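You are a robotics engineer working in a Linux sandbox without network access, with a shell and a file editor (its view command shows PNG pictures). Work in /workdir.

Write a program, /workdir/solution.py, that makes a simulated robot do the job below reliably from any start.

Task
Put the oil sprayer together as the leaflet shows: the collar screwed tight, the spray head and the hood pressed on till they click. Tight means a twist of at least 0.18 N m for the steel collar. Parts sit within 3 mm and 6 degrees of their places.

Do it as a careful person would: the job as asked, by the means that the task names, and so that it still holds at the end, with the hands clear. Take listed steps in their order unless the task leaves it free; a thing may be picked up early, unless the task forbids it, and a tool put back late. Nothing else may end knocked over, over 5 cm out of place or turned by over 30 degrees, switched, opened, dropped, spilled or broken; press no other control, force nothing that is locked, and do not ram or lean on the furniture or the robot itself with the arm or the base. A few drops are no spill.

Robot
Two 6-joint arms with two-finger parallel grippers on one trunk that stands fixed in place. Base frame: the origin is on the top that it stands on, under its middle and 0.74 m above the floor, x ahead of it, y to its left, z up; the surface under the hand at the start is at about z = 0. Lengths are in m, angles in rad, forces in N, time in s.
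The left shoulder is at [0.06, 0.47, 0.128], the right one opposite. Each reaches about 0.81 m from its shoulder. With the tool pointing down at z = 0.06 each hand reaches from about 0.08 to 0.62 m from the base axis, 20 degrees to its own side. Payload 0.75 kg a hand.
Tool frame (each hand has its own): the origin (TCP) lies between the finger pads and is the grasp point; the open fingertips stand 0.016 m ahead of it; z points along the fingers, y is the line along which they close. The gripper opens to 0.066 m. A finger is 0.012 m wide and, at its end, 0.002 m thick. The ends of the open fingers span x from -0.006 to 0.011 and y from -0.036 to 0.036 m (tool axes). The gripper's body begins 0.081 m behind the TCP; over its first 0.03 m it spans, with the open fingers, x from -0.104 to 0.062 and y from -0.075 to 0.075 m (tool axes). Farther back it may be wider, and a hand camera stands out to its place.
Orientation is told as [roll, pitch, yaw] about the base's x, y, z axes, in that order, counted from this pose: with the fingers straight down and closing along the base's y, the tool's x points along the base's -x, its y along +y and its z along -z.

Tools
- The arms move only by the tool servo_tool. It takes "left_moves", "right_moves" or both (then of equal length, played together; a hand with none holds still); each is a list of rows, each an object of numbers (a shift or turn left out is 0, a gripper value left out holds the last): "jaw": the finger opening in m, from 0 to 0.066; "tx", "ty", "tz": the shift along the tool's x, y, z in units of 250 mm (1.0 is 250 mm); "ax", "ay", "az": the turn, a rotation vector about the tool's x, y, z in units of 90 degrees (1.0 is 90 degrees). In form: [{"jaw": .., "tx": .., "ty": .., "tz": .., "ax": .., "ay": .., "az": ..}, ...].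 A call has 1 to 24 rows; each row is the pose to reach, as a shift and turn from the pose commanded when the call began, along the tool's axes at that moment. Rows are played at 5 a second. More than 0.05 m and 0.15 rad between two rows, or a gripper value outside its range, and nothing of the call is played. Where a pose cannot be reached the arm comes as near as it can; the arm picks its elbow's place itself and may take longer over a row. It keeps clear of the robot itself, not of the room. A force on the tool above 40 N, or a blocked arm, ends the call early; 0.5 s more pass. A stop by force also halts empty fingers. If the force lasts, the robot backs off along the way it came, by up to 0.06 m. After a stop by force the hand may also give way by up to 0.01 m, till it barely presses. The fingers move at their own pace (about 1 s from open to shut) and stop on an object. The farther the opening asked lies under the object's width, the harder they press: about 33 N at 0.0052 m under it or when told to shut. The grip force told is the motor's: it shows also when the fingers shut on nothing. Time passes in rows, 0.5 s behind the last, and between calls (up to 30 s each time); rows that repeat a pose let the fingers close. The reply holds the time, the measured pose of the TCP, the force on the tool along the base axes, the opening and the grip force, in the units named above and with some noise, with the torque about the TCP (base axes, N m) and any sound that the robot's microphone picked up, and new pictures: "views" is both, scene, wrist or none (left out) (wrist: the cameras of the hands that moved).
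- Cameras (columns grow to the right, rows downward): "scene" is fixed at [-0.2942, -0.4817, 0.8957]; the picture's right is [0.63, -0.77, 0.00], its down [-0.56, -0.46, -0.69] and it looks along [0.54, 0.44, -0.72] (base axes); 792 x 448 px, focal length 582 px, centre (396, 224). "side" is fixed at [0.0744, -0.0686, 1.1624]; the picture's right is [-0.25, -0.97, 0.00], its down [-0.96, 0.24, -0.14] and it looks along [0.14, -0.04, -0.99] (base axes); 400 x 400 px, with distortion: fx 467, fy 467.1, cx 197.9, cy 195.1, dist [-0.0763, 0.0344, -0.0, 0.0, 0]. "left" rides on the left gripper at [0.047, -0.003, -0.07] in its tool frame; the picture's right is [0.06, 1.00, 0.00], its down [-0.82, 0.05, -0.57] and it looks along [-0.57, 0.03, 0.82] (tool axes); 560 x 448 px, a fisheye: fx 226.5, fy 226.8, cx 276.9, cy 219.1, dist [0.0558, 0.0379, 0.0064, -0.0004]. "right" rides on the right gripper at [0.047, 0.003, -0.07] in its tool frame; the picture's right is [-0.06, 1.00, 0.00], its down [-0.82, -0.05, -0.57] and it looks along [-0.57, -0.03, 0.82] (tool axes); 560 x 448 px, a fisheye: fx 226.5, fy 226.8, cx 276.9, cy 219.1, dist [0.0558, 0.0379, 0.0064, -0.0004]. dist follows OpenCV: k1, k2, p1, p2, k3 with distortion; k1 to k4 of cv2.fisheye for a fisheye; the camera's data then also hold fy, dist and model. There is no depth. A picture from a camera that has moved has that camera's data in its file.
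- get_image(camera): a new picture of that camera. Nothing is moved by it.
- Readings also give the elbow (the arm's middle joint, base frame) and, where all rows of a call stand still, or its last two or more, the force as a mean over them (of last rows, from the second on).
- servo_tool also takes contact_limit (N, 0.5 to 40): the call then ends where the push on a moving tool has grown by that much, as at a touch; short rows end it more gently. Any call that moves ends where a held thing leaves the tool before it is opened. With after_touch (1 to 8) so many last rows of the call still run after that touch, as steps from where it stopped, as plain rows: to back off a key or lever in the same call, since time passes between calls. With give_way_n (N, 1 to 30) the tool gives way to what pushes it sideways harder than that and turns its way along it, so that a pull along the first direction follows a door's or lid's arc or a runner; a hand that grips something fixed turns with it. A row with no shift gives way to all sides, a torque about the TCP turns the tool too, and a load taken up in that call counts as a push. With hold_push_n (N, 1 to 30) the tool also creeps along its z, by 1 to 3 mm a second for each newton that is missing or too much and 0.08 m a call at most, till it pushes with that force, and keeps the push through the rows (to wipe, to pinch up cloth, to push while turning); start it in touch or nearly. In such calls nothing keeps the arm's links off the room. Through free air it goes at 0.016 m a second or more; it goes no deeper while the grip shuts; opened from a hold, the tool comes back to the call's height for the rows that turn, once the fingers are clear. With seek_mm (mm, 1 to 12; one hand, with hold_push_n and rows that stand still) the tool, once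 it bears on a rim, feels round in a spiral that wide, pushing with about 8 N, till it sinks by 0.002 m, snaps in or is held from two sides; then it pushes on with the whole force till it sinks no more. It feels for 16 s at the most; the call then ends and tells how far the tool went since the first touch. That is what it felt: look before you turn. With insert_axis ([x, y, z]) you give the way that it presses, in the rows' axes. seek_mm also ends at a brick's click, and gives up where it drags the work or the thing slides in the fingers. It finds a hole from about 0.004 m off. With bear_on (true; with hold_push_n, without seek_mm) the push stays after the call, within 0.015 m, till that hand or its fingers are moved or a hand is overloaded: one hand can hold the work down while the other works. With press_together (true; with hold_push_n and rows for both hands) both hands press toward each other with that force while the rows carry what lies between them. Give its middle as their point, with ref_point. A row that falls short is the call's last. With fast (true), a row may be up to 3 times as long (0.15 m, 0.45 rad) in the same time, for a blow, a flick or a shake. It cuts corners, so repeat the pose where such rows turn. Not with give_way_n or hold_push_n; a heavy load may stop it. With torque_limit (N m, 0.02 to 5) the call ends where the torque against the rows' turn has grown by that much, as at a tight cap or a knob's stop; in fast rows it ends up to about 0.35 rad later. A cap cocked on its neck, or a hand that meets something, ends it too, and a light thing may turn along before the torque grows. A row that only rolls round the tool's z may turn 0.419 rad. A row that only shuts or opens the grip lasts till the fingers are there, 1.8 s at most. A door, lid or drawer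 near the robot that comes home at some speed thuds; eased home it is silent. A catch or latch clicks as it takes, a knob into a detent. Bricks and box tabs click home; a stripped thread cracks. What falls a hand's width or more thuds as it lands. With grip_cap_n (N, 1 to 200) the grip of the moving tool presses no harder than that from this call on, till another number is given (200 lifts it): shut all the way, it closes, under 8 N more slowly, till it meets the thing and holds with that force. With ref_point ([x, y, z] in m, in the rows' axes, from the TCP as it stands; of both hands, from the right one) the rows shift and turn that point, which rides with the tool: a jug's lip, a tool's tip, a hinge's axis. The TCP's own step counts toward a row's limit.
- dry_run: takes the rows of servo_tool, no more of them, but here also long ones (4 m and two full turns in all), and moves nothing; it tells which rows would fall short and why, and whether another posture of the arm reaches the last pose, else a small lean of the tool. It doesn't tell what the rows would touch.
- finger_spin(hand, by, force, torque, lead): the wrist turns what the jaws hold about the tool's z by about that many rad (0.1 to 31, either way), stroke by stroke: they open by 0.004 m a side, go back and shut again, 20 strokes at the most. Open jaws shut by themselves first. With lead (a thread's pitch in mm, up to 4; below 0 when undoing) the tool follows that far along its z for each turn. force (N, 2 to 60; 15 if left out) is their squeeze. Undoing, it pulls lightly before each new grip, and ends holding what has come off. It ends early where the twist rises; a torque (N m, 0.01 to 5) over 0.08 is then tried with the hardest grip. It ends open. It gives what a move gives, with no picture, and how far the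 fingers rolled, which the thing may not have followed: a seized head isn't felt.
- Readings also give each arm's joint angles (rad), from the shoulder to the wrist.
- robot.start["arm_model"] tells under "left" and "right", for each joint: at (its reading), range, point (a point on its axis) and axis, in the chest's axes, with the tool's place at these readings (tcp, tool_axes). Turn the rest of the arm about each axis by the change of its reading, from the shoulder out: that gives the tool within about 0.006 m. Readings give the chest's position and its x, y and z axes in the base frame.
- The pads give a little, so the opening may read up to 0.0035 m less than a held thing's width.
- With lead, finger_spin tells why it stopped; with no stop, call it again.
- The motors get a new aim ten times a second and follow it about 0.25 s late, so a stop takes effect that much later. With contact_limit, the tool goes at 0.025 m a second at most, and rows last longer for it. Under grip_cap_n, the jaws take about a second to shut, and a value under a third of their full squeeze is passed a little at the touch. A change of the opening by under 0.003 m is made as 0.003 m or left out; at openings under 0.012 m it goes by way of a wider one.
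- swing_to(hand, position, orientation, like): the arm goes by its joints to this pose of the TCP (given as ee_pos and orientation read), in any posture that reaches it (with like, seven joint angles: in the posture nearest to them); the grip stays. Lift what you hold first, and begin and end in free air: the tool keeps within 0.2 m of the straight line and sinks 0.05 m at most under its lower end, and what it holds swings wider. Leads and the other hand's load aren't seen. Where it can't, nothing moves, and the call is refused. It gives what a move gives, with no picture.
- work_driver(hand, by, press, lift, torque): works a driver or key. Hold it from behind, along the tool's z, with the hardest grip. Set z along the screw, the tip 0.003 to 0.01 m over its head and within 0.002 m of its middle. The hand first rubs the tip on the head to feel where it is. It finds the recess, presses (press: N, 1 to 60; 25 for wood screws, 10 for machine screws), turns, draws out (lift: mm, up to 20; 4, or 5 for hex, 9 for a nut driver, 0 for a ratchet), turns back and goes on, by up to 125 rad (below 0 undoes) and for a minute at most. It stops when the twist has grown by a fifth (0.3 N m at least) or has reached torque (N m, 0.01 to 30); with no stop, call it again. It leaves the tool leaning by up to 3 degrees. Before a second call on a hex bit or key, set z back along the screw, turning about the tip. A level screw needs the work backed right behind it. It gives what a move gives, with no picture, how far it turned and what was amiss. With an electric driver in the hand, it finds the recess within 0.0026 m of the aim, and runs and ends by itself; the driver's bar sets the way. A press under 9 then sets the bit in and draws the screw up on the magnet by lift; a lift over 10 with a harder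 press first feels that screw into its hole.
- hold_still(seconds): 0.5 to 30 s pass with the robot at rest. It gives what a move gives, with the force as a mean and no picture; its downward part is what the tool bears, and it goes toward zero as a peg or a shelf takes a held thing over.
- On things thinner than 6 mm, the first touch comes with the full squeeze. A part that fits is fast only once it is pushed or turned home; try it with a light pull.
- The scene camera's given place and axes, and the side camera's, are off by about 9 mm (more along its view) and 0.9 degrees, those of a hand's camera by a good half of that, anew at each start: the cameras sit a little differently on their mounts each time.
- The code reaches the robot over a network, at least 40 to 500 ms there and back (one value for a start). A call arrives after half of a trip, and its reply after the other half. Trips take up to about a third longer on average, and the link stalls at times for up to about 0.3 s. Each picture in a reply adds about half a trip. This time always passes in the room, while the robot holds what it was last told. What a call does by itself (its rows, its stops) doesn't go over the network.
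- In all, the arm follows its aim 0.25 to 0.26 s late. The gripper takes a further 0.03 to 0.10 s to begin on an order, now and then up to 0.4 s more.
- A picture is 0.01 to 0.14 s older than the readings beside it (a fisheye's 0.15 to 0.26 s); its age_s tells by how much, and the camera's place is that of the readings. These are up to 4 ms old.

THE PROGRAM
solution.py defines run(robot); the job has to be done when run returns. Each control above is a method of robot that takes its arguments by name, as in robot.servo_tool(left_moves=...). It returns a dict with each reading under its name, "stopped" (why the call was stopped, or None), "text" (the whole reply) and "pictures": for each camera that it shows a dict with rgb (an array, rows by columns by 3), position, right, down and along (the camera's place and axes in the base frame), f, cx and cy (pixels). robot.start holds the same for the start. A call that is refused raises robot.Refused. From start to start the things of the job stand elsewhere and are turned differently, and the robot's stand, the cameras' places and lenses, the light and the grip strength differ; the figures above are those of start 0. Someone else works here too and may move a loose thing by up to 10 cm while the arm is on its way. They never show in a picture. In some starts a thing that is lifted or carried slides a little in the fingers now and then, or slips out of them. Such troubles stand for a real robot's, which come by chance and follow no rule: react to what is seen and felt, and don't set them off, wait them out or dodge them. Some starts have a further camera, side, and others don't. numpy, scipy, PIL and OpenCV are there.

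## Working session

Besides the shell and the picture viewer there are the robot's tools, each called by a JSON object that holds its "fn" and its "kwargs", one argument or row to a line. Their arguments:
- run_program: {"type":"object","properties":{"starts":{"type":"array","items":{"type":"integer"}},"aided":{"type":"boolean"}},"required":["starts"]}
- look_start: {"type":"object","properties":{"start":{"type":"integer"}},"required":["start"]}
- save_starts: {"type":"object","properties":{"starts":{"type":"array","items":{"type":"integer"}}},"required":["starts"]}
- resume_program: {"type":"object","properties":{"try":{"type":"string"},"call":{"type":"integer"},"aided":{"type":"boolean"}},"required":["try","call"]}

Start 0 reads:
time_s: 0.0
left_ee_pos: [0.3967, 0.4711, 0.2616]
left_orientation: [0.002, 0.009, 0.0]
left_force: [0.0, 0.7, -0.9]
left_wrist_torque: [0.01, -0.04, 0.02]
left_finger_gap: 0.066
left_grasp_force: 0.1
left_joint angles: [-0.002, -0.065, 0.0, 1.536, -0.002, 1.681, -0.003]
left_elbow: [0.0999, 0.4701, 0.431]
right_ee_pos: [0.33, -0.4398, 0.2657]
right_orientation: [-0.003, 0.007, 0.0]
right_force: [-0.5, 0.3, 0.3]
right_wrist_torque: [-0.01, 0.07, 0.0]
right_finger_gap: 0.066
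right_grasp_force: 0.1
right_joint angles: [0.113, -0.278, 0.0, 1.74, -0.002, 1.688, 0.112]
right_elbow: [0.0351, -0.4729, 0.4331]
chest position: [-0.0002, -0.0001, 0.1281]
chest axes: [[1.0, 0.0, 0.0], [0.0, 1.0, 0.0], [0.0, 0.0, 1.0]]
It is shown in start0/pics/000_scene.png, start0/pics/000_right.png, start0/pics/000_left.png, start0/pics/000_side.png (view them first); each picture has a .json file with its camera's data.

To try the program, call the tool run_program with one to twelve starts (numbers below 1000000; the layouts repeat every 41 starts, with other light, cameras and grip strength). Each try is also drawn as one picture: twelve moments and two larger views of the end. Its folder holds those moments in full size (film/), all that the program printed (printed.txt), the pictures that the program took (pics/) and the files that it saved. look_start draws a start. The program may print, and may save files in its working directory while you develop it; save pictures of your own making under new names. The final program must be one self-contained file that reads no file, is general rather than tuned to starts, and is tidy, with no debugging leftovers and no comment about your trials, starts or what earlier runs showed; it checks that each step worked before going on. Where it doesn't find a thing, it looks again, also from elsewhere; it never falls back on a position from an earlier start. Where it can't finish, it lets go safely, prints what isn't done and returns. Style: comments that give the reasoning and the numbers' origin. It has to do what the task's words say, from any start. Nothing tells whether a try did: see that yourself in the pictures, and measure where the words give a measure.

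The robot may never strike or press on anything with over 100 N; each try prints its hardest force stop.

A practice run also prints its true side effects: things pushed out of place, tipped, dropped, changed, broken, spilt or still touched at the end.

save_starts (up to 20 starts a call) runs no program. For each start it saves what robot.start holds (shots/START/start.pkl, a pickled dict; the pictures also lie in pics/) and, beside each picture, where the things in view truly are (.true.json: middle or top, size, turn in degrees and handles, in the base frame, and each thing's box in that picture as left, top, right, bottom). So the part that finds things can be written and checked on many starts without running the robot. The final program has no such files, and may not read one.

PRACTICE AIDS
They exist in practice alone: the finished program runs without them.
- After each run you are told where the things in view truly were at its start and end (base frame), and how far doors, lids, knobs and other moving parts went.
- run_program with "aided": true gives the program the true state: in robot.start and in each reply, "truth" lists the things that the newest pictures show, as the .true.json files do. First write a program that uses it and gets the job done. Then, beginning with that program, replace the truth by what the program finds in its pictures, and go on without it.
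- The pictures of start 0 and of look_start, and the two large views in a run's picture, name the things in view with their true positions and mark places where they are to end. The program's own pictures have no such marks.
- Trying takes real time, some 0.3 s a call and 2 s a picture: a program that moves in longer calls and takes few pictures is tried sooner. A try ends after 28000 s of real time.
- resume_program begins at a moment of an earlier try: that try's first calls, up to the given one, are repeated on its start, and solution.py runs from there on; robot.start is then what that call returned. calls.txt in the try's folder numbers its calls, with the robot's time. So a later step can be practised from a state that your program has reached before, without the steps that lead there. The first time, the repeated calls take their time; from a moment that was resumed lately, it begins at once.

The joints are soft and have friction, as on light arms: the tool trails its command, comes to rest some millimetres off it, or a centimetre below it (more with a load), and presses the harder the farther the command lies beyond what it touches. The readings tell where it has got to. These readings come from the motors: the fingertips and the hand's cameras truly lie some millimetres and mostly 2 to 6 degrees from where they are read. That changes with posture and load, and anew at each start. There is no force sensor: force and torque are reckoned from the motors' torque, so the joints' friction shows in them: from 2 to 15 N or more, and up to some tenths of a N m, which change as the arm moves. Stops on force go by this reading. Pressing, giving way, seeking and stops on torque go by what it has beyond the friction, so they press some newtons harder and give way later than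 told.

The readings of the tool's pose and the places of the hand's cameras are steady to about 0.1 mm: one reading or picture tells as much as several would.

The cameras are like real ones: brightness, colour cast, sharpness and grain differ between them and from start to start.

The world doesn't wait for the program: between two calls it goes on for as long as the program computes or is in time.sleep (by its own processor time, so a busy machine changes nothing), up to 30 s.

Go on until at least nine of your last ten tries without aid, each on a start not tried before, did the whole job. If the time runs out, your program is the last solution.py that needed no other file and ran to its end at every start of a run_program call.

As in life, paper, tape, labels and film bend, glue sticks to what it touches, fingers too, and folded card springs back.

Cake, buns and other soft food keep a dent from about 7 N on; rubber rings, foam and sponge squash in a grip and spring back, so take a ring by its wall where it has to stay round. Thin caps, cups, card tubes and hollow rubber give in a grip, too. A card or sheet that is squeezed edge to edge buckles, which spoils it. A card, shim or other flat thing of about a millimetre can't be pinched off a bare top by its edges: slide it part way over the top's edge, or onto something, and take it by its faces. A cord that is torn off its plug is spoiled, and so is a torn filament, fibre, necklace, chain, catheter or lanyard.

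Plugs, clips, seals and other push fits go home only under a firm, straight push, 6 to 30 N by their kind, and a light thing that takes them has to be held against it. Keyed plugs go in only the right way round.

```bash
cd /workdir; ls -laR . | head -50; nproc; free -g; python3 -c "import cv2, numpy, scipy; print(cv2.__version__, numpy.__version__, scipy.__version__)"; python3 --version
```

```text
.:
total 16
drwxr-xr-x  4 agent agent 4096 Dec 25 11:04 .
drwxr-xr-x 22 root  root  4096 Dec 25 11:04 ..
drwxr-xr-x  2 agent agent 4096 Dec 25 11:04 pics
drwxr-xr-x  3 agent agent 4096 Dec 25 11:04 start0

./pics:
total 8
drwxr-xr-x 2 agent agent 4096 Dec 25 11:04 .
drwxr-xr-x 4 agent agent 4096 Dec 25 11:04 ..

./start0:
total 12
drwxr-xr-x 3 agent agent 4096 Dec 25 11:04 .
drwxr-xr-x 4 agent agent 4096 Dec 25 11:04 ..
drwxr-xr-x 2 agent agent 4096 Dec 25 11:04 pics

./start0/pics:
total 1448
drwxr-xr-x 2 agent agent   4096 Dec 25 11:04 .
drwxr-xr-x 3 agent agent   4096 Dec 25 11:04 ..
-rw-r--r-- 1 agent agent    271 Jan  1  1970 000_left.json
-rw-r--r-- 1 agent agent 300835 Jan  1  1970 000_left.png
-rw-r--r-- 1 agent agent    275 Jan  1  1970 000_right.json
-rw-r--r-- 1 agent agent 347990 Jan  1  1970 000_right.png
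-rw-r--r-- 1 agent agent    200 Jan  1  1970 000_scene.json
-rw-r--r-- 1 agent agent 588173 Jan  1  1970 000_scene.png
-rw-r--r-- 1 agent agent    271 Jan  1  1970 000_side.json
-rw-r--r-- 1 agent agent 215065 Jan  1  1970 000_side.png
2
               total        used        free      shared  buff/cache   available
Mem:               3           0           3           0           0           3
Swap:              0           0           0
4.12.0 2.3.5 1.16.1
Python 3.13.15
```

View /workdir/start0/pics/000_scene.png

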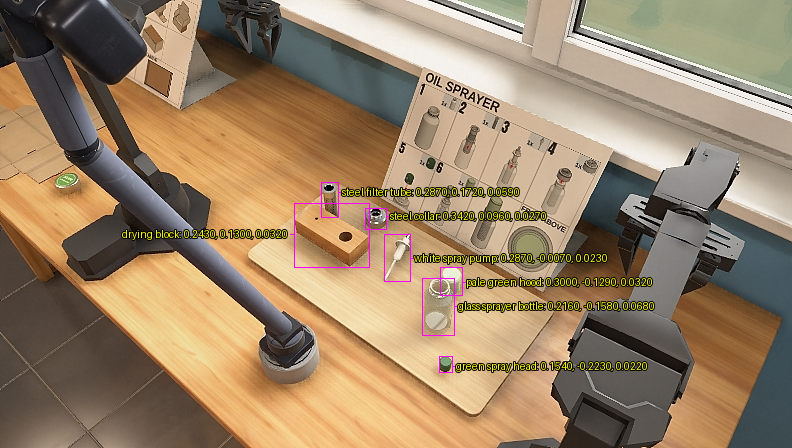

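View /workdir/start0/pics/000_right.png

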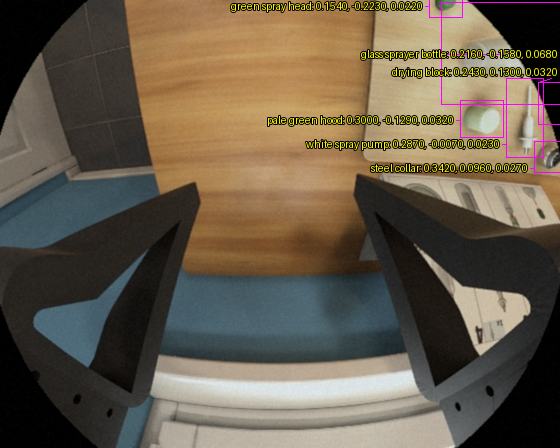

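View /workdir/start0/pics/000_left.png

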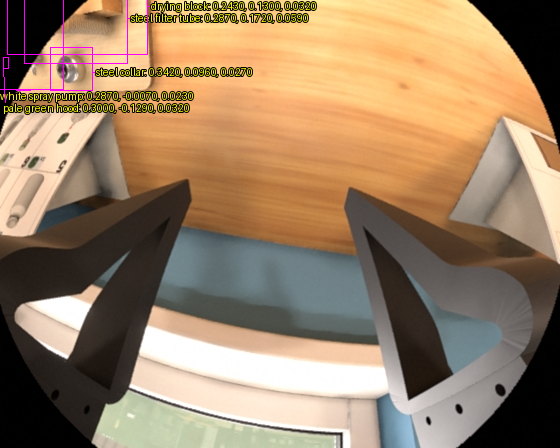

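View /workdir/start0/pics/000_side.png

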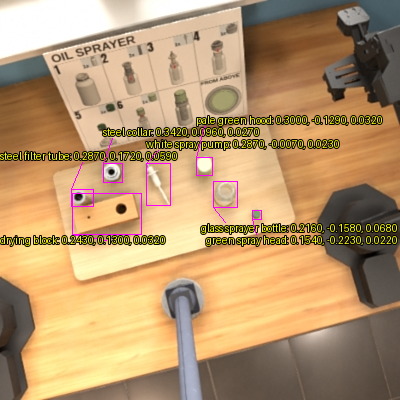

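{"fn": "save_starts", "kwargs": {
  "starts": [0,1,2,3,4,5,6,7,8,9,10,11,12,13,14,15,16,17,18,19]
}}

```text
shots/0: start.pkl, pics/000_scene.true.json, pics/000_right.true.json, pics/000_left.true.json, pics/000_side.true.json
shots/1: start.pkl, pics/000_scene.true.json, pics/000_right.true.json, pics/000_left.true.json, pics/000_side.true.json
shots/2: start.pkl, pics/000_scene.true.json, pics/000_right.true.json, pics/000_left.true.json, pics/000_side.true.json
shots/3: start.pkl, pics/000_scene.true.json, pics/000_right.true.json, pics/000_left.true.json, pics/000_side.true.json
shots/4: start.pkl, pics/000_scene.true.json, pics/000_right.true.json, pics/000_left.true.json, pics/000_side.true.json
shots/5: start.pkl, pics/000_scene.true.json, pics/000_right.true.json, pics/000_left.true.json, pics/000_side.true.json
shots/6: start.pkl, pics/000_scene.true.json, pics/000_right.true.json, pics/000_left.true.json, pics/000_side.true.json
shots/7: start.pkl, pics/000_scene.true.json, pics/000_right.true.json, pics/000_left.true.json, pics/000_side.true.json
shots/8: start.pkl, pics/000_scene.true.json, pics/000_right.true.json, pics/000_left.true.json, pics/000_side.true.json
shots/9: start.pkl, pics/000_scene.true.json, pics/000_right.true.json, pics/000_left.true.json, pics/000_side.true.json
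shots/10: start.pkl, pics/000_scene.true.json, pics/000_right.true.json, pics/000_left.true.json, pics/000_side.true.json
shots/11: start.pkl, pics/000_scene.true.json, pics/000_right.true.json, pics/000_left.true.json, pics/000_side.true.json
shots/12: start.pkl, pics/000_scene.true.json, pics/000_right.true.json, pics/000_left.true.json, pics/000_side.true.json
shots/13: start.pkl, pics/000_scene.true.json, pics/000_right.true.json, pics/000_left.true.json, pics/000_side.true.json
shots/14: start.pkl, pics/000_scene.true.json, pics/000_right.true.json, pics/000_left.true.json, pics/000_side.true.json
shots/15: start.pkl, pics/000_scene.true.json, pics/000_right.true.json, pics/000_left.true.json, pics/000_side.true.json
shots/16: start.pkl, pics/000_scene.true.json, pics/000_right.true.json, pics/000_left.true.json, pics/000_side.true.json
shots/17: start.pkl, pics/000_scene.true.json, pics/000_right.true.json, pics/000_left.true.json, pics/000_side.true.json
shots/18: start.pkl, pics/000_scene.true.json, pics/000_right.true.json, pics/000_left.true.json, pics/000_side.true.json
shots/19: start.pkl, pics/000_scene.true.json, pics/000_right.true.json, pics/000_left.true.json, pics/000_side.true.json
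```

```bash
cd /workdir; cat start0/pics/*.json; ls -R shots | head -40
```

```text
{"position": [0.35, 0.4683, 0.3317], "right": [-0.0579, 0.9984, 0.0018], "down": [0.8227, 0.0467, 0.5665], "along": [0.5655, 0.0343, -0.824], "f": 226.5, "cx": 276.9, "cy": 219.1, "fy": 226.8, "dist": [0.0558, 0.0379, 0.0064, -0.0004], "model": "fisheye", "age_s": 0.163}{"position": [0.2832, -0.4367, 0.3361], "right": [0.0608, 0.9981, -0.004], "down": [0.822, -0.0478, 0.5675], "along": [0.5662, -0.0379, -0.8234], "f": 226.5, "cx": 276.9, "cy": 219.1, "fy": 226.8, "dist": [0.0558, 0.0379, 0.0064, -0.0004], "model": "fisheye", "age_s": 0.164}{"position": [-0.2942, -0.4817, 0.8957], "right": [0.6329, -0.7742, 0.0], "down": [-0.5588, -0.4568, -0.6922], "along": [0.5359, 0.4381, -0.7217], "f": 582.0, "cx": 396.0, "cy": 224.0, "age_s": 0.085}{"position": [0.0744, -0.0686, 1.1624], "right": [-0.2463, -0.9692, 0.0], "down": [-0.9594, 0.2438, -0.142], "along": [0.1376, -0.035, -0.9899], "f": 467.0, "cx": 197.9, "cy": 195.1, "fy": 467.1, "dist": [-0.0763, 0.0344, -0.0, 0.0, 0], "model": "radial", "age_s": 0.072}shots:
0
1
10
11
12
13
14
15
16
17
18
19
2
3
4
5
6
7
8
9

shots/0:
pics
start.pkl

shots/0/pics:
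000_left.json
000_left.png
000_left.true.json
000_right.json
000_right.png
000_right.true.json
000_scene.json
000_scene.png
000_scene.true.json
000_side.json
000_side.png
000_side.true.json
```

{"fn": "save_starts", "kwargs": {
  "starts": [20,21,22,23,24,25,26,27,28,29,30,31,32,33,34,35,36,37,38,39]
}}

```text
shots/20: start.pkl, pics/000_scene.true.json, pics/000_right.true.json, pics/000_left.true.json, pics/000_side.true.json
shots/21: start.pkl, pics/000_scene.true.json, pics/000_right.true.json, pics/000_left.true.json, pics/000_side.true.json
shots/22: start.pkl, pics/000_scene.true.json, pics/000_right.true.json, pics/000_left.true.json, pics/000_side.true.json
shots/23: start.pkl, pics/000_scene.true.json, pics/000_right.true.json, pics/000_left.true.json, pics/000_side.true.json
shots/24: start.pkl, pics/000_scene.true.json, pics/000_right.true.json, pics/000_left.true.json, pics/000_side.true.json
shots/25: start.pkl, pics/000_scene.true.json, pics/000_right.true.json, pics/000_left.true.json, pics/000_side.true.json
shots/26: start.pkl, pics/000_scene.true.json, pics/000_right.true.json, pics/000_left.true.json, pics/000_side.true.json
shots/27: start.pkl, pics/000_scene.true.json, pics/000_right.true.json, pics/000_left.true.json, pics/000_side.true.json
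shots/28: start.pkl, pics/000_scene.true.json, pics/000_right.true.json, pics/000_left.true.json, pics/000_side.true.json
shots/29: start.pkl, pics/000_scene.true.json, pics/000_right.true.json, pics/000_left.true.json, pics/000_side.true.json
shots/30: start.pkl, pics/000_scene.true.json, pics/000_right.true.json, pics/000_left.true.json, pics/000_side.true.json
shots/31: start.pkl, pics/000_scene.true.json, pics/000_right.true.json, pics/000_left.true.json, pics/000_side.true.json
shots/32: start.pkl, pics/000_scene.true.json, pics/000_right.true.json, pics/000_left.true.json, pics/000_side.true.json
shots/33: start.pkl, pics/000_scene.true.json, pics/000_right.true.json, pics/000_left.true.json, pics/000_side.true.json
shots/34: start.pkl, pics/000_scene.true.json, pics/000_right.true.json, pics/000_left.true.json, pics/000_side.true.json
shots/35: start.pkl, pics/000_scene.true.json, pics/000_right.true.json, pics/000_left.true.json, pics/000_side.true.json
shots/36: start.pkl, pics/000_scene.true.json, pics/000_right.true.json, pics/000_left.true.json, pics/000_side.true.json
shots/37: start.pkl, pics/000_scene.true.json, pics/000_right.true.json, pics/000_left.true.json, pics/000_side.true.json
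shots/38: start.pkl, pics/000_scene.true.json, pics/000_right.true.json, pics/000_left.true.json, pics/000_side.true.json
shots/39: start.pkl, pics/000_scene.true.json, pics/000_right.true.json, pics/000_left.true.json, pics/000_side.true.json
```

```bash
cd /workdir; cat shots/0/pics/000_scene.true.json; echo; python3 -c "
import pickle
d=pickle.load(open('shots/0/start.pkl','rb'))
for k,v in d.items():
    if k=='pictures':
        for c,p in v.items(): print(c,{a:(b.shape if hasattr(b,'shape') else b) for a,b in p.items()})
    else: print(k,':',v)
"
```

```text
{"time_s": 0.0, "things": [{"name": "glass sprayer bottle", "centre": [0.216, -0.158, 0.068], "size": [0.052, 0.052, 0.112], "yaw": 66.0, "tilt": 0, "foot_top_z": [0.012, 0.124], "box": [422, 278, 454, 335]}, {"name": "steel filter tube", "centre": [0.287, 0.172, 0.059], "size": [0.033, 0.033, 0.094], "yaw": 145.0, "tilt": 0, "foot_top_z": [0.012, 0.106], "box": [321, 182, 338, 217]}, {"name": "white spray pump", "centre": [0.287, -0.007, 0.023], "size": [0.032, 0.032, 0.117], "yaw": 102.0, "tilt": 81, "foot_top_z": [-0.005, 0.051], "box": [384, 234, 410, 281]}, {"name": "steel collar", "centre": [0.342, 0.096, 0.027], "size": [0.044, 0.044, 0.029], "yaw": 8.0, "tilt": 0, "foot_top_z": [0.012, 0.041], "box": [365, 208, 386, 229]}, {"name": "green spray head", "centre": [0.154, -0.223, 0.022], "size": [0.021, 0.021, 0.019], "yaw": 167.0, "tilt": 0, "foot_top_z": [0.012, 0.031], "box": [439, 356, 452, 372]}, {"name": "pale green hood", "centre": [0.3, -0.129, 0.032], "size": [0.038, 0.038, 0.04], "yaw": 102.0, "tilt": 0, "foot_top_z": [0.012, 0.053], "box": [440, 267, 462, 295]}, {"name": "drying block", "centre": [0.243, 0.13, 0.032], "size": [0.15, 0.06, 0.04], "yaw": -89.0, "tilt": 0, "foot_top_z": [0.012,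 0.052], "box": [294, 203, 369, 267]}]}
stopped : None
text : time_s: 0.0
left_ee_pos: [0.3967, 0.4711, 0.2616]
left_orientation: [0.002, 0.009, 0.0]
left_force: [0.0, 0.7, -0.9]
left_wrist_torque: [0.01, -0.04, 0.02]
left_finger_gap: 0.066
left_grasp_force: 0.1
left_joint angles: [-0.002, -0.065, 0.0, 1.536, -0.002, 1.681, -0.003]
left_elbow: [0.0999, 0.4701, 0.431]
right_ee_pos: [0.33, -0.4398, 0.2657]
right_orientation: [-0.003, 0.007, 0.0]
right_force: [-0.5, 0.3, 0.3]
right_wrist_torque: [-0.01, 0.07, 0.0]
right_finger_gap: 0.066
right_grasp_force: 0.1
right_joint angles: [0.113, -0.278, 0.0, 1.74, -0.002, 1.688, 0.112]
right_elbow: [0.0351, -0.4729, 0.4331]
chest position: [-0.0002, -0.0001, 0.1281]
chest axes: [[1.0, 0.0, 0.0], [0.0, 1.0, 0.0], [0.0, 0.0, 1.0]]
time_s : 0.0
left_ee_pos : [0.3967, 0.4711, 0.2616]
left_orientation : [0.002, 0.009, 0.0]
left_force : [0.0, 0.7, -0.9]
left_wrist_torque : [0.01, -0.04, 0.02]
left_finger_gap : 0.066
left_grasp_force : 0.1
left_joint angles : [-0.002, -0.065, 0.0, 1.536, -0.002, 1.681, -0.003]
left_elbow : [0.0999, 0.4701, 0.431]
right_ee_pos : [0.33, -0.4398, 0.2657]
right_orientation : [-0.003, 0.007, 0.0]
right_force : [-0.5, 0.3, 0.3]
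right_wrist_torque : [-0.01, 0.07, 0.0]
right_finger_gap : 0.066
right_grasp_force : 0.1
right_joint angles : [0.113, -0.278, 0.0, 1.74, -0.002, 1.688, 0.112]
right_elbow : [0.0351, -0.4729, 0.4331]
chest position : [-0.0002, -0.0001, 0.1281]
chest axes : [[1.0, 0.0, 0.0], [0.0, 1.0, 0.0], [0.0, 0.0, 1.0]]
scene {'position': (3,), 'right': (3,), 'down': (3,), 'along': (3,), 'f': 582.0, 'cx': 396.0, 'cy': 224.0, 'age_s': 0.085, 'rgb': (448, 792, 3)}
right {'position': (3,), 'right': (3,), 'down': (3,), 'along': (3,), 'f': 226.5, 'cx': 276.9, 'cy': 219.1, 'fy': 226.8, 'dist': (4,), 'model': 'fisheye', 'age_s': 0.164, 'rgb': (448, 560, 3)}
left {'position': (3,), 'right': (3,), 'down': (3,), 'along': (3,), 'f': 226.5, 'cx': 276.9, 'cy': 219.1, 'fy': 226.8, 'dist': (4,), 'model': 'fisheye', 'age_s': 0.163, 'rgb': (448, 560, 3)}
side {'position': (3,), 'right': (3,), 'down': (3,), 'along': (3,), 'f': 467.0, 'cx': 197.9, 'cy': 195.1, 'fy': 467.1, 'dist': (5,), 'model': 'radial', 'age_s': 0.072, 'rgb': (400, 400, 3)}
arm_model : {'left': {'at': [-0.00227, -0.0651, 0.0, 1.53572, -0.00175, 1.68058, -0.00401], 'range': [[-3.05433, 3.05433], [-1.81514, 1.22173], [0.0, 0.0], [0.03491, 3.10669], [-3.05433, 3.05433], [-1.8326, 2.19911], [-3.05433, 3.05433]], 'point': [[0.06, 0.47, -0.048], [0.06, 0.47, 0.0], [0.06, 0.47, 0.0], [0.0999, 0.4701, 0.3033], [0.2989, 0.4705, 0.3233], [0.3984, 0.4707, 0.3333], [0.3974, 0.4709, 0.2286]], 'axis': [[0.0, 0.0, -1.0], [-0.0022, 1.0, 0.0], [0.0, 0.0, 0.0], [-0.0022, 1.0, 0.0], [-0.995, -0.0022, -0.1001], [-0.0024, 1.0, 0.0017], [0.0095, -0.0017, 1.0]], 'slides': [False, False, False, False, False, False, False], 'tcp': [0.3966, 0.4711, 0.1336], 'tool_axes': [[-1.0, 0.0008, 0.0087], [0.0008, 1.0, 0.0017], [-0.0087, 0.0017, -1.0]]}, 'right': {'at':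 [0.11257, -0.27733, 0.0, 1.7394, -0.00227, 1.68843, 0.11153], 'range': [[-3.05433, 3.05433], [-1.81514, 1.22173], [0.0, 0.0], [0.03491, 3.10669], [-3.05433, 3.05433], [-1.8326, 2.19911], [-3.05433, 3.05433]], 'point': [[0.06, -0.47, -0.048], [0.06, -0.47, 0.0], [0.06, -0.47, 0.0], [0.0353, -0.4728, 0.3049], [0.2329, -0.4505, 0.3266], [0.3316, -0.4393, 0.3374], [0.3307, -0.4396, 0.2327]], 'axis': [[0.0, 0.0, 1.0], [-0.1123, 0.9937, 0.0], [0.0, 0.0, 0.0], [-0.1123, 0.9937, 0.0], [0.9878, 0.1117, 0.1085], [-0.1121, 0.9937, -0.0023], [-0.0086, -0.0033, -1.0]], 'slides': [False, False, False, False, False, False, False], 'tcp': [0.33, -0.4399, 0.1377], 'tool_axes': [[-1.0, 0.0001, 0.0078], [0.0, 1.0, -0.0033], [-0.0078, -0.0033, -1.0]]}}
```

{"fn": "save_starts", "kwargs": {
  "starts": [40,41,42,43,44,45,46,47,48,49,50,51,52,53,54,55,56,57,58,59]
}}

```text
shots/40: start.pkl, pics/000_scene.true.json, pics/000_right.true.json, pics/000_left.true.json, pics/000_side.true.json
shots/41: start.pkl, pics/000_scene.true.json, pics/000_right.true.json, pics/000_left.true.json, pics/000_side.true.json
shots/42: start.pkl, pics/000_scene.true.json, pics/000_right.true.json, pics/000_left.true.json, pics/000_side.true.json
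shots/43: start.pkl, pics/000_scene.true.json, pics/000_right.true.json, pics/000_left.true.json, pics/000_side.true.json
shots/44: start.pkl, pics/000_scene.true.json, pics/000_right.true.json, pics/000_left.true.json, pics/000_side.true.json
shots/45: start.pkl, pics/000_scene.true.json, pics/000_right.true.json, pics/000_left.true.json, pics/000_side.true.json
shots/46: start.pkl, pics/000_scene.true.json, pics/000_right.true.json, pics/000_left.true.json, pics/000_side.true.json
shots/47: start.pkl, pics/000_scene.true.json, pics/000_right.true.json, pics/000_left.true.json, pics/000_side.true.json
shots/48: start.pkl, pics/000_scene.true.json, pics/000_right.true.json, pics/000_left.true.json, pics/000_side.true.json
shots/49: start.pkl, pics/000_scene.true.json, pics/000_right.true.json, pics/000_left.true.json, pics/000_side.true.json
shots/50: start.pkl, pics/000_scene.true.json, pics/000_right.true.json, pics/000_left.true.json, pics/000_side.true.json
shots/51: start.pkl, pics/000_scene.true.json, pics/000_right.true.json, pics/000_left.true.json, pics/000_side.true.json
shots/52: start.pkl, pics/000_scene.true.json, pics/000_right.true.json, pics/000_left.true.json, pics/000_side.true.json
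shots/53: start.pkl, pics/000_scene.true.json, pics/000_right.true.json, pics/000_left.true.json, pics/000_side.true.json
shots/54: start.pkl, pics/000_scene.true.json, pics/000_right.true.json, pics/000_left.true.json, pics/000_side.true.json
shots/55: start.pkl, pics/000_scene.true.json, pics/000_right.true.json, pics/000_left.true.json, pics/000_side.true.json
shots/56: start.pkl, pics/000_scene.true.json, pics/000_right.true.json, pics/000_left.true.json, pics/000_side.true.json
shots/57: start.pkl, pics/000_scene.true.json, pics/000_right.true.json, pics/000_left.true.json, pics/000_side.true.json
shots/58: start.pkl, pics/000_scene.true.json, pics/000_right.true.json, pics/000_left.true.json, pics/000_side.true.json
shots/59: start.pkl, pics/000_scene.true.json, pics/000_right.true.json, pics/000_left.true.json, pics/000_side.true.json
```

```bash
cd /workdir; cat > lay.py <<'E'
import json,pickle,sys
for s in range(0,44):
    try: t=json.load(open(f'shots/{s}/pics/000_scene.true.json'))
    except Exception as e: print(s,e); continue
    d=pickle.load(open(f'shots/{s}/start.pkl','rb'))
    print(s, list(d['pictures']), d['left_ee_pos'], d['right_ee_pos'], d['pictures']['scene']['position'], d['pictures']['scene']['rgb'].shape, d['pictures']['scene']['f'])
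    for x in t['things']:
        print('    ',x['name'].ljust(24),x['centre'],x['size'],x['yaw'],x['tilt'],x['foot_top_z'])
E
python3 lay.py | head -190
```

```text
0 ['scene', 'right', 'left', 'side'] [0.3967, 0.4711, 0.2616] [0.33, -0.4398, 0.2657] [-0.2942 -0.4817  0.8957] (448, 792, 3) 582.0
     glass sprayer bottle     [0.216, -0.158, 0.068] [0.052, 0.052, 0.112] 66.0 0 [0.012, 0.124]
     steel filter tube        [0.287, 0.172, 0.059] [0.033, 0.033, 0.094] 145.0 0 [0.012, 0.106]
     white spray pump         [0.287, -0.007, 0.023] [0.032, 0.032, 0.117] 102.0 81 [-0.005, 0.051]
     steel collar             [0.342, 0.096, 0.027] [0.044, 0.044, 0.029] 8.0 0 [0.012, 0.041]
     green spray head         [0.154, -0.223, 0.022] [0.021, 0.021, 0.019] 167.0 0 [0.012, 0.031]
     pale green hood          [0.3, -0.129, 0.032] [0.038, 0.038, 0.04] 102.0 0 [0.012, 0.053]
     drying block             [0.243, 0.13, 0.032] [0.15, 0.06, 0.04] -89.0 0 [0.012, 0.052]
1 ['scene', 'right', 'left', 'side'] [0.3103, 0.1719, 0.2941] [0.3447, -0.0831, 0.2624] [-0.2827  0.6001  1.0558] (448, 792, 3) 615.4
     glass sprayer bottle     [0.432, 0.242, 0.068] [0.052, 0.052, 0.112] 58.0 0 [0.012, 0.124]
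     steel filter tube        [0.353, 0.064, 0.059] [0.033, 0.033, 0.094] 163.0 0 [0.012, 0.106]
     white spray pump         [0.446, -0.029, 0.023] [0.032, 0.032, 0.117] 44.0 81 [-0.008, 0.055]
     steel collar             [0.436, -0.146, 0.027] [0.044, 0.044, 0.029] -44.0 0 [0.012, 0.041]
     green spray head         [0.229, -0.204, 0.022] [0.021, 0.021, 0.019] -118.0 0 [0.012, 0.031]
     pale green hood          [0.426, 0.092, 0.032] [0.038, 0.038, 0.04] 34.0 0 [0.012, 0.053]
     drying block             [0.346, 0.16, 0.032] [0.15, 0.06, 0.04] -92.0 0 [0.012, 0.052]
     small maple board        [0.342, -0.005, 0.006] [0.56, 0.28, 0.012] -92.0 0 [0.0, 0.012]
     oil sprayer leaflet      [0.618, 0.034, 0.133] [0.42, 0.193, 0.265] -90.0 0 [0.0, 0.265]
2 ['scene', 'right', 'left', 'side'] [0.3181, 0.1559, 0.2626] [0.3384, -0.104, 0.2622] [0.6962 0.3676 0.7784] (448, 792, 3) 522.7
     glass sprayer bottle     [0.318, 0.0, 0.068] [0.052, 0.052, 0.112] -90.0 0 [0.012, 0.124]
     steel filter tube        [0.331, -0.153, 0.059] [0.033, 0.033, 0.094] 97.0 0 [0.012, 0.106]
     white spray pump         [0.42, 0.209, 0.023] [0.032, 0.032, 0.117] 171.0 81 [-0.008, 0.055]
     steel collar             [0.465, -0.032, 0.027] [0.044, 0.044, 0.029] -123.0 0 [0.012, 0.041]
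     green spray head         [0.199, -0.107, 0.01] [0.021, 0.021, 0.019] 160.0 0 [0.0, 0.019]
     pale green hood          [0.44, -0.197, 0.032] [0.038, 0.038, 0.04] 150.0 0 [0.012, 0.053]
     drying block             [0.358, 0.165, 0.032] [0.15, 0.06, 0.04] -90.0 0 [0.012, 0.052]
     small maple board        [0.358, 0.0, 0.006] [0.56, 0.28, 0.012] -90.0 0 [0.0, 0.012]
     oil sprayer leaflet      [0.613, 0.0, 0.133] [0.42, 0.193, 0.265] -90.0 0 [0.0, 0.265]
3 ['scene', 'right', 'left', 'side'] [0.3076, 0.1764, 0.2924] [0.3452, -0.082, 0.2633] [-0.1063 -0.4574  0.8119] (448, 792, 3) 615.4
     glass sprayer bottle     [0.213, 0.005, 0.068] [0.052, 0.052, 0.112] -23.0 0 [0.012, 0.124]
     steel filter tube        [0.317, 0.032, 0.059] [0.033, 0.033, 0.094] 179.0 0 [0.012, 0.106]
     white spray pump         [0.303, 0.241, 0.023] [0.032, 0.032, 0.117] 0.0 81 [-0.005, 0.051]
     steel collar             [0.365, 0.123, 0.027] [0.044, 0.044, 0.029] -72.0 0 [0.012, 0.041]
     green spray head         [0.174, -0.137, 0.022] [0.021, 0.021, 0.019] -23.0 0 [0.012, 0.031]
     pale green hood          [0.262, -0.172, 0.032] [0.038, 0.038, 0.04] -154.0 0 [0.012, 0.053]
     drying block             [0.251, 0.218, 0.032] [0.15, 0.06, 0.04] -92.0 0 [0.012, 0.052]
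     oil sprayer leaflet      [0.524, 0.166, 0.133] [0.42, 0.193, 0.265] -92.0 0 [0.0, 0.265]
     small maple board        [0.246, 0.053, 0.006] [0.56, 0.28, 0.012] -92.0 0 [0.0, 0.012]
4 ['scene', 'right', 'left', 'side'] [0.3969, 0.4705, 0.2831] [0.3001, -0.3264, 0.2879] [-0.0429  0.702   0.7821] (448, 792, 3) 615.4
     glass sprayer bottle     [0.265, -0.186, 0.068] [0.052, 0.052, 0.112] 103.0 0 [0.012, 0.124]
     steel filter tube        [0.355, 0.05, 0.059] [0.033, 0.033, 0.094] -40.0 0 [0.012, 0.106]
     white spray pump         [0.363, -0.111, 0.023] [0.032, 0.032, 0.117] -94.0 81 [-0.008, 0.055]
     steel collar             [0.289, -0.304, 0.027] [0.044, 0.044, 0.029] -58.0 0 [0.012, 0.041]
     green spray head         [0.214, -0.299, 0.022] [0.021, 0.021, 0.019] 93.0 0 [0.012, 0.031]
     pale green hood          [0.36, -0.287, 0.032] [0.038, 0.038, 0.04] -11.0 0 [0.012, 0.053]
     small maple board        [0.302, -0.102, 0.006] [0.56, 0.28, 0.012] -90.0 0 [0.0, 0.012]
     oil sprayer leaflet      [0.561, -0.081, 0.133] [0.42, 0.193, 0.265] -90.0 0 [0.0, 0.265]
5 ['scene', 'right', 'left', 'side'] [0.3215, 0.149, 0.2638] [0.3224, -0.1466, 0.2634] [-0.2455 -0.469   0.7886] (448, 792, 3) 615.4
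     glass sprayer bottle     [0.163, -0.06, 0.068] [0.052, 0.052, 0.112] -116.0 0 [0.012, 0.124]
     steel filter tube        [0.29, 0.135, 0.059] [0.033, 0.033, 0.094] 130.0 0 [0.012, 0.106]
     white spray pump         [0.222, 0.002, 0.024] [0.032, 0.032, 0.117] 108.0 81 [-0.002, 0.049]
     steel collar             [0.243, -0.067, 0.027] [0.044, 0.044, 0.029] 41.0 0 [0.012, 0.041]
     green spray head         [0.104, 0.094, 0.022] [0.021, 0.021, 0.019] -80.0 0 [0.012, 0.031]
     pale green hood          [0.25, -0.222, 0.032] [0.038, 0.038, 0.04] 132.0 0 [0.012, 0.053]
     drying block             [0.208, 0.165, 0.032] [0.15, 0.06, 0.04] -90.0 0 [0.012, 0.052]
     oil sprayer leaflet      [0.464, -0.008, 0.133] [0.42, 0.193, 0.265] -90.0 0 [0.0, 0.265]
     small maple board        [0.208, 0.0, 0.006] [0.56, 0.28, 0.012] -90.0 0 [0.0, 0.012]
6 ['scene', 'right', 'left', 'side'] [0.2879, 0.0416, 0.2617] [0.3413, -0.2416, 0.2643] [-0.1053 -0.4738  0.8355] (448, 792, 3) 615.4
     glass sprayer bottle     [0.268, 0.0, 0.068] [0.052, 0.052, 0.112] -90.0 0 [0.012, 0.124]
     steel filter tube        [0.299, 0.075, 0.059] [0.033, 0.033, 0.094] 65.0 0 [0.012, 0.106]
     white spray pump         [0.421, -0.043, 0.023] [0.032, 0.032, 0.117] 28.0 81 [-0.005, 0.051]
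     steel collar             [0.424, 0.024, 0.027] [0.044, 0.044, 0.029] 63.0 0 [0.012, 0.041]
     green spray head         [0.174, -0.133, 0.022] [0.021, 0.021, 0.019] -116.0 0 [0.012, 0.031]
     pale green hood          [0.311, -0.147, 0.032] [0.038, 0.038, 0.04] 108.0 0 [0.012, 0.053]
     drying block             [0.308, 0.165, 0.032] [0.15, 0.06, 0.04] -90.0 0 [0.012, 0.052]
     small maple board        [0.308, 0.0, 0.006] [0.56, 0.28, 0.012] -90.0 0 [0.0, 0.012]
     oil sprayer leaflet      [0.563, 0.0, 0.133] [0.42, 0.193, 0.265] -90.0 0 [0.0, 0.265]
7 ['scene', 'right', 'left', 'side'] [0.3173, 0.1583, 0.2646] [0.3434, -0.0873, 0.2627] [0.5309 0.638  0.6025] (448, 792, 3) 556.9
     glass sprayer bottle     [0.317, -0.04, 0.068] [0.052, 0.052, 0.112] 176.0 0 [0.012, 0.124]
     steel filter tube        [0.437, 0.127, 0.059] [0.033, 0.033, 0.094] -50.0 0 [0.012, 0.106]
     white spray pump         [0.441, 0.065, 0.023] [0.032, 0.032, 0.117] -102.0 80 [-0.006, 0.052]
     steel collar             [0.457, -0.006, 0.027] [0.044, 0.044, 0.029] 8.0 0 [0.012, 0.041]
     green spray head         [0.251, 0.121, 0.022] [0.021, 0.021, 0.019] -19.0 0 [0.012, 0.031]
     pale green hood          [0.363, -0.113, 0.032] [0.038, 0.038, 0.04] -43.0 0 [0.012, 0.053]
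     drying block             [0.348, 0.202, 0.032] [0.15, 0.06, 0.04] -90.0 0 [0.012, 0.052]
     small maple board        [0.347, 0.037, 0.006] [0.56, 0.28, 0.012] -90.0 0 [0.0, 0.012]
     oil sprayer leaflet      [0.621, 0.018, 0.133] [0.42, 0.193, 0.265] -87.0 0 [0.0, 0.265]
8 ['scene', 'right', 'left', 'side'] [0.3204, 0.1515, 0.2634] [0.3327, -0.1229, 0.2636] [0.022  0.4399 0.7978] (448, 792, 3) 615.4
     glass sprayer bottle     [0.26, -0.079, 0.068] [0.052, 0.052, 0.112] -42.0 0 [0.012, 0.124]
     steel filter tube        [0.316, 0.024, 0.059] [0.033, 0.033, 0.094] -80.0 0 [0.012, 0.106]
     white spray pump         [0.389, 0.058, 0.023] [0.032, 0.032, 0.117] 11.0 81 [-0.005, 0.051]
     steel collar             [0.424, -0.046, 0.027] [0.044, 0.044, 0.029] -14.0 0 [0.012, 0.041]
     green spray head         [0.239, 0.075, 0.022] [0.021, 0.021, 0.019] 98.0 0 [0.012, 0.031]
     pale green hood          [0.399, -0.174, 0.032] [0.038, 0.038, 0.04] 48.0 0 [0.012, 0.053]
     drying block             [0.308, 0.115, 0.032] [0.15, 0.06, 0.04] -90.0 0 [0.012, 0.052]
     small maple board        [0.308, -0.05, 0.006] [0.56, 0.28, 0.012] -90.0 0 [0.0, 0.012]
     oil sprayer leaflet      [0.57, 0.003, 0.133] [0.42, 0.193, 0.265] -88.0 0 [0.0, 0.265]
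9 ['scene', 'right', 'left', 'side'] [0.3176, 0.1574, 0.2851] [0.3306, -0.1262, 0.2633] [-0.305  -0.4804  0.7542] (448, 792, 3) 603.7
     glass sprayer bottle     [0.168, -0.061, 0.068] [0.052, 0.052, 0.112] 33.0 0 [0.012, 0.124]
     steel filter tube        [0.299, -0.159, 0.059] [0.033, 0.033, 0.094] -22.0 0 [0.012, 0.106]
     white spray pump         [0.28, 0.239, 0.023] [0.032, 0.032, 0.117] 150.0 81 [-0.008, 0.055]
     steel collar             [0.328, -0.096, 0.027] [0.044, 0.044, 0.029] 167.0 0 [0.012, 0.041]
     green spray head         [0.049, -0.116, 0.01] [0.021, 0.021, 0.019] 75.0 0 [0.0, 0.019]
     pale green hood          [0.227, 0.019, 0.032] [0.038, 0.038, 0.04] -128.0 0 [0.012, 0.053]
     oil sprayer leaflet      [0.477, -0.05, 0.133] [0.42, 0.193, 0.265] -88.0 0 [0.0, 0.265]
     drying block             [0.208, 0.165, 0.032] [0.15, 0.06, 0.04] -90.0 0 [0.012, 0.052]
     small maple board        [0.208, 0.0, 0.006] [0.56, 0.28, 0.012] -90.0 0 [0.0, 0.012]
10 ['scene', 'right', 'left', 'side'] [0.3465, 0.076, 0.263] [0.3496, -0.2873, 0.2652] [-0.2134 -0.5999  0.6974] (448, 792, 3) 615.4
     glass sprayer bottle     [0.164, -0.158, 0.068] [0.052, 0.052, 0.112] 107.0 0 [0.012, 0.124]
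     steel filter tube        [0.237, -0.111, 0.059] [0.033, 0.033, 0.094] 103.0 0 [0.012, 0.106]
     white spray pump         [0.209, 0.206, 0.076] [0.032, 0.032, 0.117] -90.0 2 [0.016, 0.135]
     steel collar             [0.303, 0.091, 0.027] [0.044, 0.044, 0.029] -162.0 0 [0.012, 0.041]
     green spray head         [0.104, -0.053, 0.022] [0.021, 0.021, 0.019] 142.0 0 [0.012, 0.031]
     pale green hood          [0.25, -0.229, 0.032] [0.038, 0.038, 0.04] -12.0 0 [0.012, 0.053]
     oil sprayer leaflet      [0.473, 0.027, 0.133] [0.42, 0.193, 0.265] -90.0 0 [0.0, 0.265]
     drying block             [0.208, 0.165, 0.032] [0.15, 0.06, 0.04] -90.0 0 [0.012, 0.052]
     small maple board        [0.208, 0.0, 0.006] [0.56, 0.28, 0.012] -90.0 0 [0.0, 0.012]
11 ['scene', 'right', 'left', 'side'] [0.3626, 0.2927, 0.2634] [0.3469, -0.0722, 0.261] [-0.2517 -0.5413  0.5961] (448, 792, 3) 615.4
     glass sprayer bottle     [0.212, 0.0, 0.068] [0.052, 0.052, 0.112] -90.0 0 [0.012, 0.124]
     steel filter tube        [0.296, -0.047, 0.059] [0.033, 0.033, 0.094] -12.0 0 [0.012, 0.106]
     white spray pump         [0.32, 0.173, 0.023] [0.032, 0.032, 0.117] 150.0 81 [-0.005, 0.051]
     steel collar             [0.323, 0.117, 0.027] [0.044, 0.044, 0.029] 104.0 0 [0.012, 0.041]
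     green spray head         [0.133, 0.031, 0.022] [0.021, 0.021, 0.019] -89.0 0 [0.012, 0.031]
     pale green hood          [0.286, -0.212, 0.032] [0.038, 0.038, 0.04] 77.0 0 [0.012, 0.053]
     oil sprayer leaflet      [0.515, 0.018, 0.133] [0.42, 0.193, 0.265] -88.0 0 [0.0, 0.265]
     small maple board        [0.252, 0.0, 0.006] [0.56, 0.28, 0.012] -90.0 0 [0.0, 0.012]
     drying block             [0.251, 0.165, 0.032] [0.15, 0.06, 0.04] -90.0 0 [0.012, 0.052]
12 ['scene', 'right', 'left', 'side'] [0.3388, 0.1052, 0.2629] [0.308, -0.1748, 0.2649] [-0.2951  0.5111  0.6147] (448, 792, 3) 615.4
     glass sprayer bottle     [0.22, -0.157, 0.068] [0.052, 0.052, 0.112] 128.0 0 [0.012, 0.124]
     steel filter tube        [0.3, 0.246, 0.059] [0.033, 0.033, 0.094] 140.0 0 [0.012, 0.106]
     white spray pump         [0.263, 0.145, 0.023] [0.032, 0.032, 0.117] -75.0 81 [-0.004, 0.051]
     steel collar             [0.366, -0.074, 0.027] [0.044, 0.044, 0.029] -138.0 0 [0.012, 0.041]
     green spray head         [0.188, 0.025, 0.022] [0.021, 0.021, 0.019] -125.0 0 [0.012, 0.031]
     pale green hood          [0.331, 0.11, 0.032] [0.038, 0.038, 0.04] 84.0 0 [0.012, 0.053]
     oil sprayer leaflet      [0.517, 0.001, 0.133] [0.42, 0.193, 0.265] -92.0 0 [0.0, 0.265]
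     small maple board        [0.242, 0.065, 0.006] [0.56, 0.28, 0.012] -87.0 0 [0.0, 0.012]
     drying block             [0.232, 0.229, 0.032] [0.15, 0.06, 0.04] -87.0 0 [0.012, 0.052]
13 ['scene', 'right', 'left', 'side'] [0.2666, 0.3906, 0.3011] [0.3005, -0.4699, 0.3265] [-0.1287 -0.4989  0.963 ] (448, 792, 3) 615.4
     glass sprayer bottle     [0.165, 0.043, 0.068] [0.052, 0.052, 0.112] -90.0 0 [0.012, 0.124]
     steel filter tube        [0.28, 0.163, 0.059] [0.033, 0.033, 0.094] -55.0 0 [0.012, 0.106]
     white spray pump         [0.301, 0.27, 0.023] [0.032, 0.032, 0.117] -22.0 81 [-0.005, 0.051]
     steel collar             [0.268, -0.181, 0.027] [0.044, 0.044, 0.029] 119.0 0 [0.012, 0.041]
     green spray head         [0.125, 0.124, 0.022] [0.021, 0.021, 0.019] 72.0 0 [0.012, 0.031]
     pale green hood          [0.274, -0.049, 0.032] [0.038, 0.038, 0.04] 43.0 0 [0.012, 0.053]
     drying block             [0.204, 0.209, 0.032] [0.15, 0.06, 0.04] -90.0 0 [0.012, 0.052]
14 ['scene', 'right', 'left', 'side'] [0.3002, 0.4703, 0.3227] [0.2953, -0.414, 0.3276] [-0.1739  0.6311  0.8435] (448, 792, 3) 615.4
     glass sprayer bottle     [0.164, -0.063, 0.068] [0.052, 0.052, 0.112] 140.0 0 [0.012, 0.124]
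     steel filter tube        [0.258, 0.062, 0.059] [0.033, 0.033, 0.094] -168.0 0 [0.012, 0.106]
     white spray pump         [0.294, -0.051, 0.023] [0.032, 0.032, 0.117] -37.0 81 [-0.005, 0.051]
     steel collar             [0.32, 0.019, 0.027] [0.044, 0.044, 0.029] 110.0 0 [0.012, 0.041]
     green spray head         [0.135, -0.334, 0.01] [0.021, 0.021, 0.019] 57.0 180 [0.0, 0.019]
     pale green hood          [0.312, -0.207, 0.032] [0.038, 0.038, 0.04] 33.0 0 [0.012, 0.053]
     drying block             [0.202, 0.146, 0.032] [0.15, 0.06, 0.04] -89.0 0 [0.012, 0.052]
15 ['scene', 'right', 'left', 'side'] [0.3109, 0.1706, 0.264] [0.3208, -0.1504, 0.2642] [-0.2497 -0.3837  0.7084] (448, 792, 3) 615.4
     glass sprayer bottle     [0.27, -0.039, 0.068] [0.052, 0.052, 0.112] 105.0 0 [0.012, 0.124]
     steel filter tube        [0.417, 0.132, 0.059] [0.033, 0.033, 0.094] 121.0 0 [0.012, 0.106]
     white spray pump         [0.375, 0.226, 0.023] [0.032, 0.032, 0.117] 24.0 81 [-0.005, 0.051]
     steel collar             [0.398, -0.019, 0.027] [0.044, 0.044, 0.029] 49.0 0 [0.012, 0.041]
     green spray head         [0.13, -0.107, 0.01] [0.021, 0.021, 0.019] -2.0 180 [0.0, 0.019]
     pale green hood          [0.295, -0.131, 0.032] [0.038, 0.038, 0.04] -167.0 0 [0.012, 0.053]
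     drying block             [0.308, 0.165, 0.032] [0.15, 0.06, 0.04] -90.0 0 [0.012, 0.052]
     small maple board        [0.308, 0.0, 0.006] [0.56, 0.28, 0.012] -90.0 0 [0.0, 0.012]
     oil sprayer leaflet      [0.565, 0.027, 0.133] [0.42, 0.193, 0.265] -91.0 0 [0.0, 0.265]
16 ['scene', 'right', 'left', 'side'] [0.329, 0.1304, 0.2639] [0.3201, -0.1519, 0.2639] [-0.2742 -0.5047  0.6166] (448, 792, 3) 615.4
     glass sprayer bottle     [0.264, -0.022, 0.068] [0.052, 0.052, 0.112] -51.0 0 [0.012, 0.124]
     steel filter tube        [0.386, 0.112, 0.059] [0.033, 0.033, 0.094] 100.0 0 [0.012, 0.106]
     white spray pump         [0.34, 0.14, 0.023] [0.032, 0.032, 0.117] 162.0 81 [-0.005, 0.051]
     steel collar             [0.38, -0.005, 0.027] [0.044, 0.044, 0.029] -27.0 0 [0.012, 0.041]
     green spray head         [0.165, -0.145, 0.022] [0.021, 0.021, 0.019] 139.0 0 [0.012, 0.031]
     pale green hood          [0.416, -0.115, 0.032] [0.038, 0.038, 0.04] 16.0 0 [0.012, 0.053]
     drying block             [0.285, 0.158, 0.032] [0.15, 0.06, 0.04] -87.0 0 [0.012, 0.052]
     small maple board        [0.293, -0.006, 0.006] [0.56, 0.28, 0.012] -87.0 0 [0.0, 0.012]
     oil sprayer leaflet      [0.57, -0.023, 0.133] [0.42, 0.193, 0.265] -92.0 0 [0.0, 0.265]
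17 ['scene', 'right', 'left', 'side'] [0.3007, 0.47, 0.3258] [0.2773, -0.4282, 0.3413] [-0.2342  0.6633  0.752 ] (448, 792, 3) 615.4
     glass sprayer bottle     [0.22, -0.149, 0.068] [0.052, 0.052, 0.112] 113.0 0 [0.012, 0.124]
     steel filter tube        [0.366, -0.056, 0.059] [0.033, 0.033, 0.094] -174.0 0 [0.012, 0.106]
     white spray pump         [0.307, -0.13, 0.023] [0.032, 0.032, 0.117] 2.0 81 [-0.005, 0.051]
     steel collar             [0.334, 0.02, 0.027] [0.044, 0.044, 0.029] 37.0 0 [0.012, 0.041]
     green spray head         [0.129, -0.172, 0.022] [0.021, 0.021, 0.019] 101.0 0 [0.012, 0.031]
     pale green hood          [0.319, -0.281, 0.032] [0.038, 0.038, 0.04] 161.0 0 [0.012, 0.053]
18 ['scene', 'right', 'left', 'side'] [0.3958, 0.4707, 0.2597] [0.333, -0.2537, 0.2642] [-0.289   0.8433  1.0479] (448, 792, 3) 615.4
     glass sprayer bottle     [0.268, -0.1, 0.068] [0.052, 0.052, 0.112] -90.0 0 [0.012, 0.124]
     steel filter tube        [0.365, -0.006, 0.059] [0.033, 0.033, 0.094] -45.0 0 [0.012, 0.106]
     white spray pump         [0.384, -0.148, 0.024] [0.032, 0.032, 0.117] 106.0 81 [-0.002, 0.049]
     steel collar             [0.373, -0.219, 0.027] [0.044, 0.044, 0.029] -54.0 0 [0.012, 0.041]
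     green spray head         [0.217, -0.041, 0.022] [0.021, 0.021, 0.019] 70.0 0 [0.012, 0.031]
     pale green hood          [0.358, -0.287, 0.032] [0.038, 0.038, 0.04] -101.0 0 [0.012, 0.053]
     small maple board        [0.308, -0.1, 0.006] [0.56, 0.28, 0.012] -90.0 0 [0.0, 0.012]
     oil sprayer leaflet      [0.571, -0.088, 0.133] [0.42, 0.193, 0.265] -90.0 0 [0.0, 0.265]
     drying block             [0.308, 0.065, 0.032] [0.15, 0.06, 0.04] -90.0 0 [0.012, 0.052]
19 ['scene', 'right', 'left', 'side'] [0.3196, 0.1533, 0.2645] [0.27, -0.1061, 0.3005] [-0.5574  0.6802  0.7851] (448, 792, 3) 615.4
     glass sprayer bottle     [0.27, -0.06, 0.068] [0.052, 0.052, 0.112] -91.0 0 [0.012, 0.124]
     steel filter tube        [0.368, 0.062, 0.059] [0.033, 0.033, 0.094] 121.0 0 [0.012, 0.106]
     white spray pump         [0.384, 0.161, 0.024] [0.032, 0.032, 0.117] -161.0 81 [-0.002, 0.049]
     steel collar             [0.386, -0.18, 0.027] [0.044, 0.044, 0.029] 72.0 0 [0.012, 0.041]
     green spray head         [0.171, 0.01, 0.022] [0.021, 0.021, 0.019] -141.0 0 [0.012, 0.031]
     pale green hood          [0.354, -0.023, 0.032] [0.038, 0.038, 0.04] -97.0 0 [0.012, 0.053]
     drying block             [0.308, 0.165, 0.032] [0.15, 0.06, 0.04] -90.0 0 [0.012, 0.052]
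     small maple board        [0.308, 0.0, 0.006] [0.56, 0.28, 0.012] -90.0 0 [0.0, 0.012]
     oil sprayer leaflet      [0.572, -0.021, 0.133] [0.42, 0.193, 0.265] -88.0 0 [0.0, 0.265]Traceback (most recent call last):
  File "/workdir/lay.py", line 8, in <module>
    print('    ',x['name'].ljust(24),x['centre'],x['size'],x['yaw'],x['tilt'],x['foot_top_z'])
    ~~~~~^^^^^^^^^^^^^^^^^^^^^^^^^^^^^^^^^^^^^^^^^^^^^^^^^^^^^^^^^^^^^^^^^^^^^^^^^^^^^^^^^^^^^
BrokenPipeError: [Errno 32] Broken pipe
```

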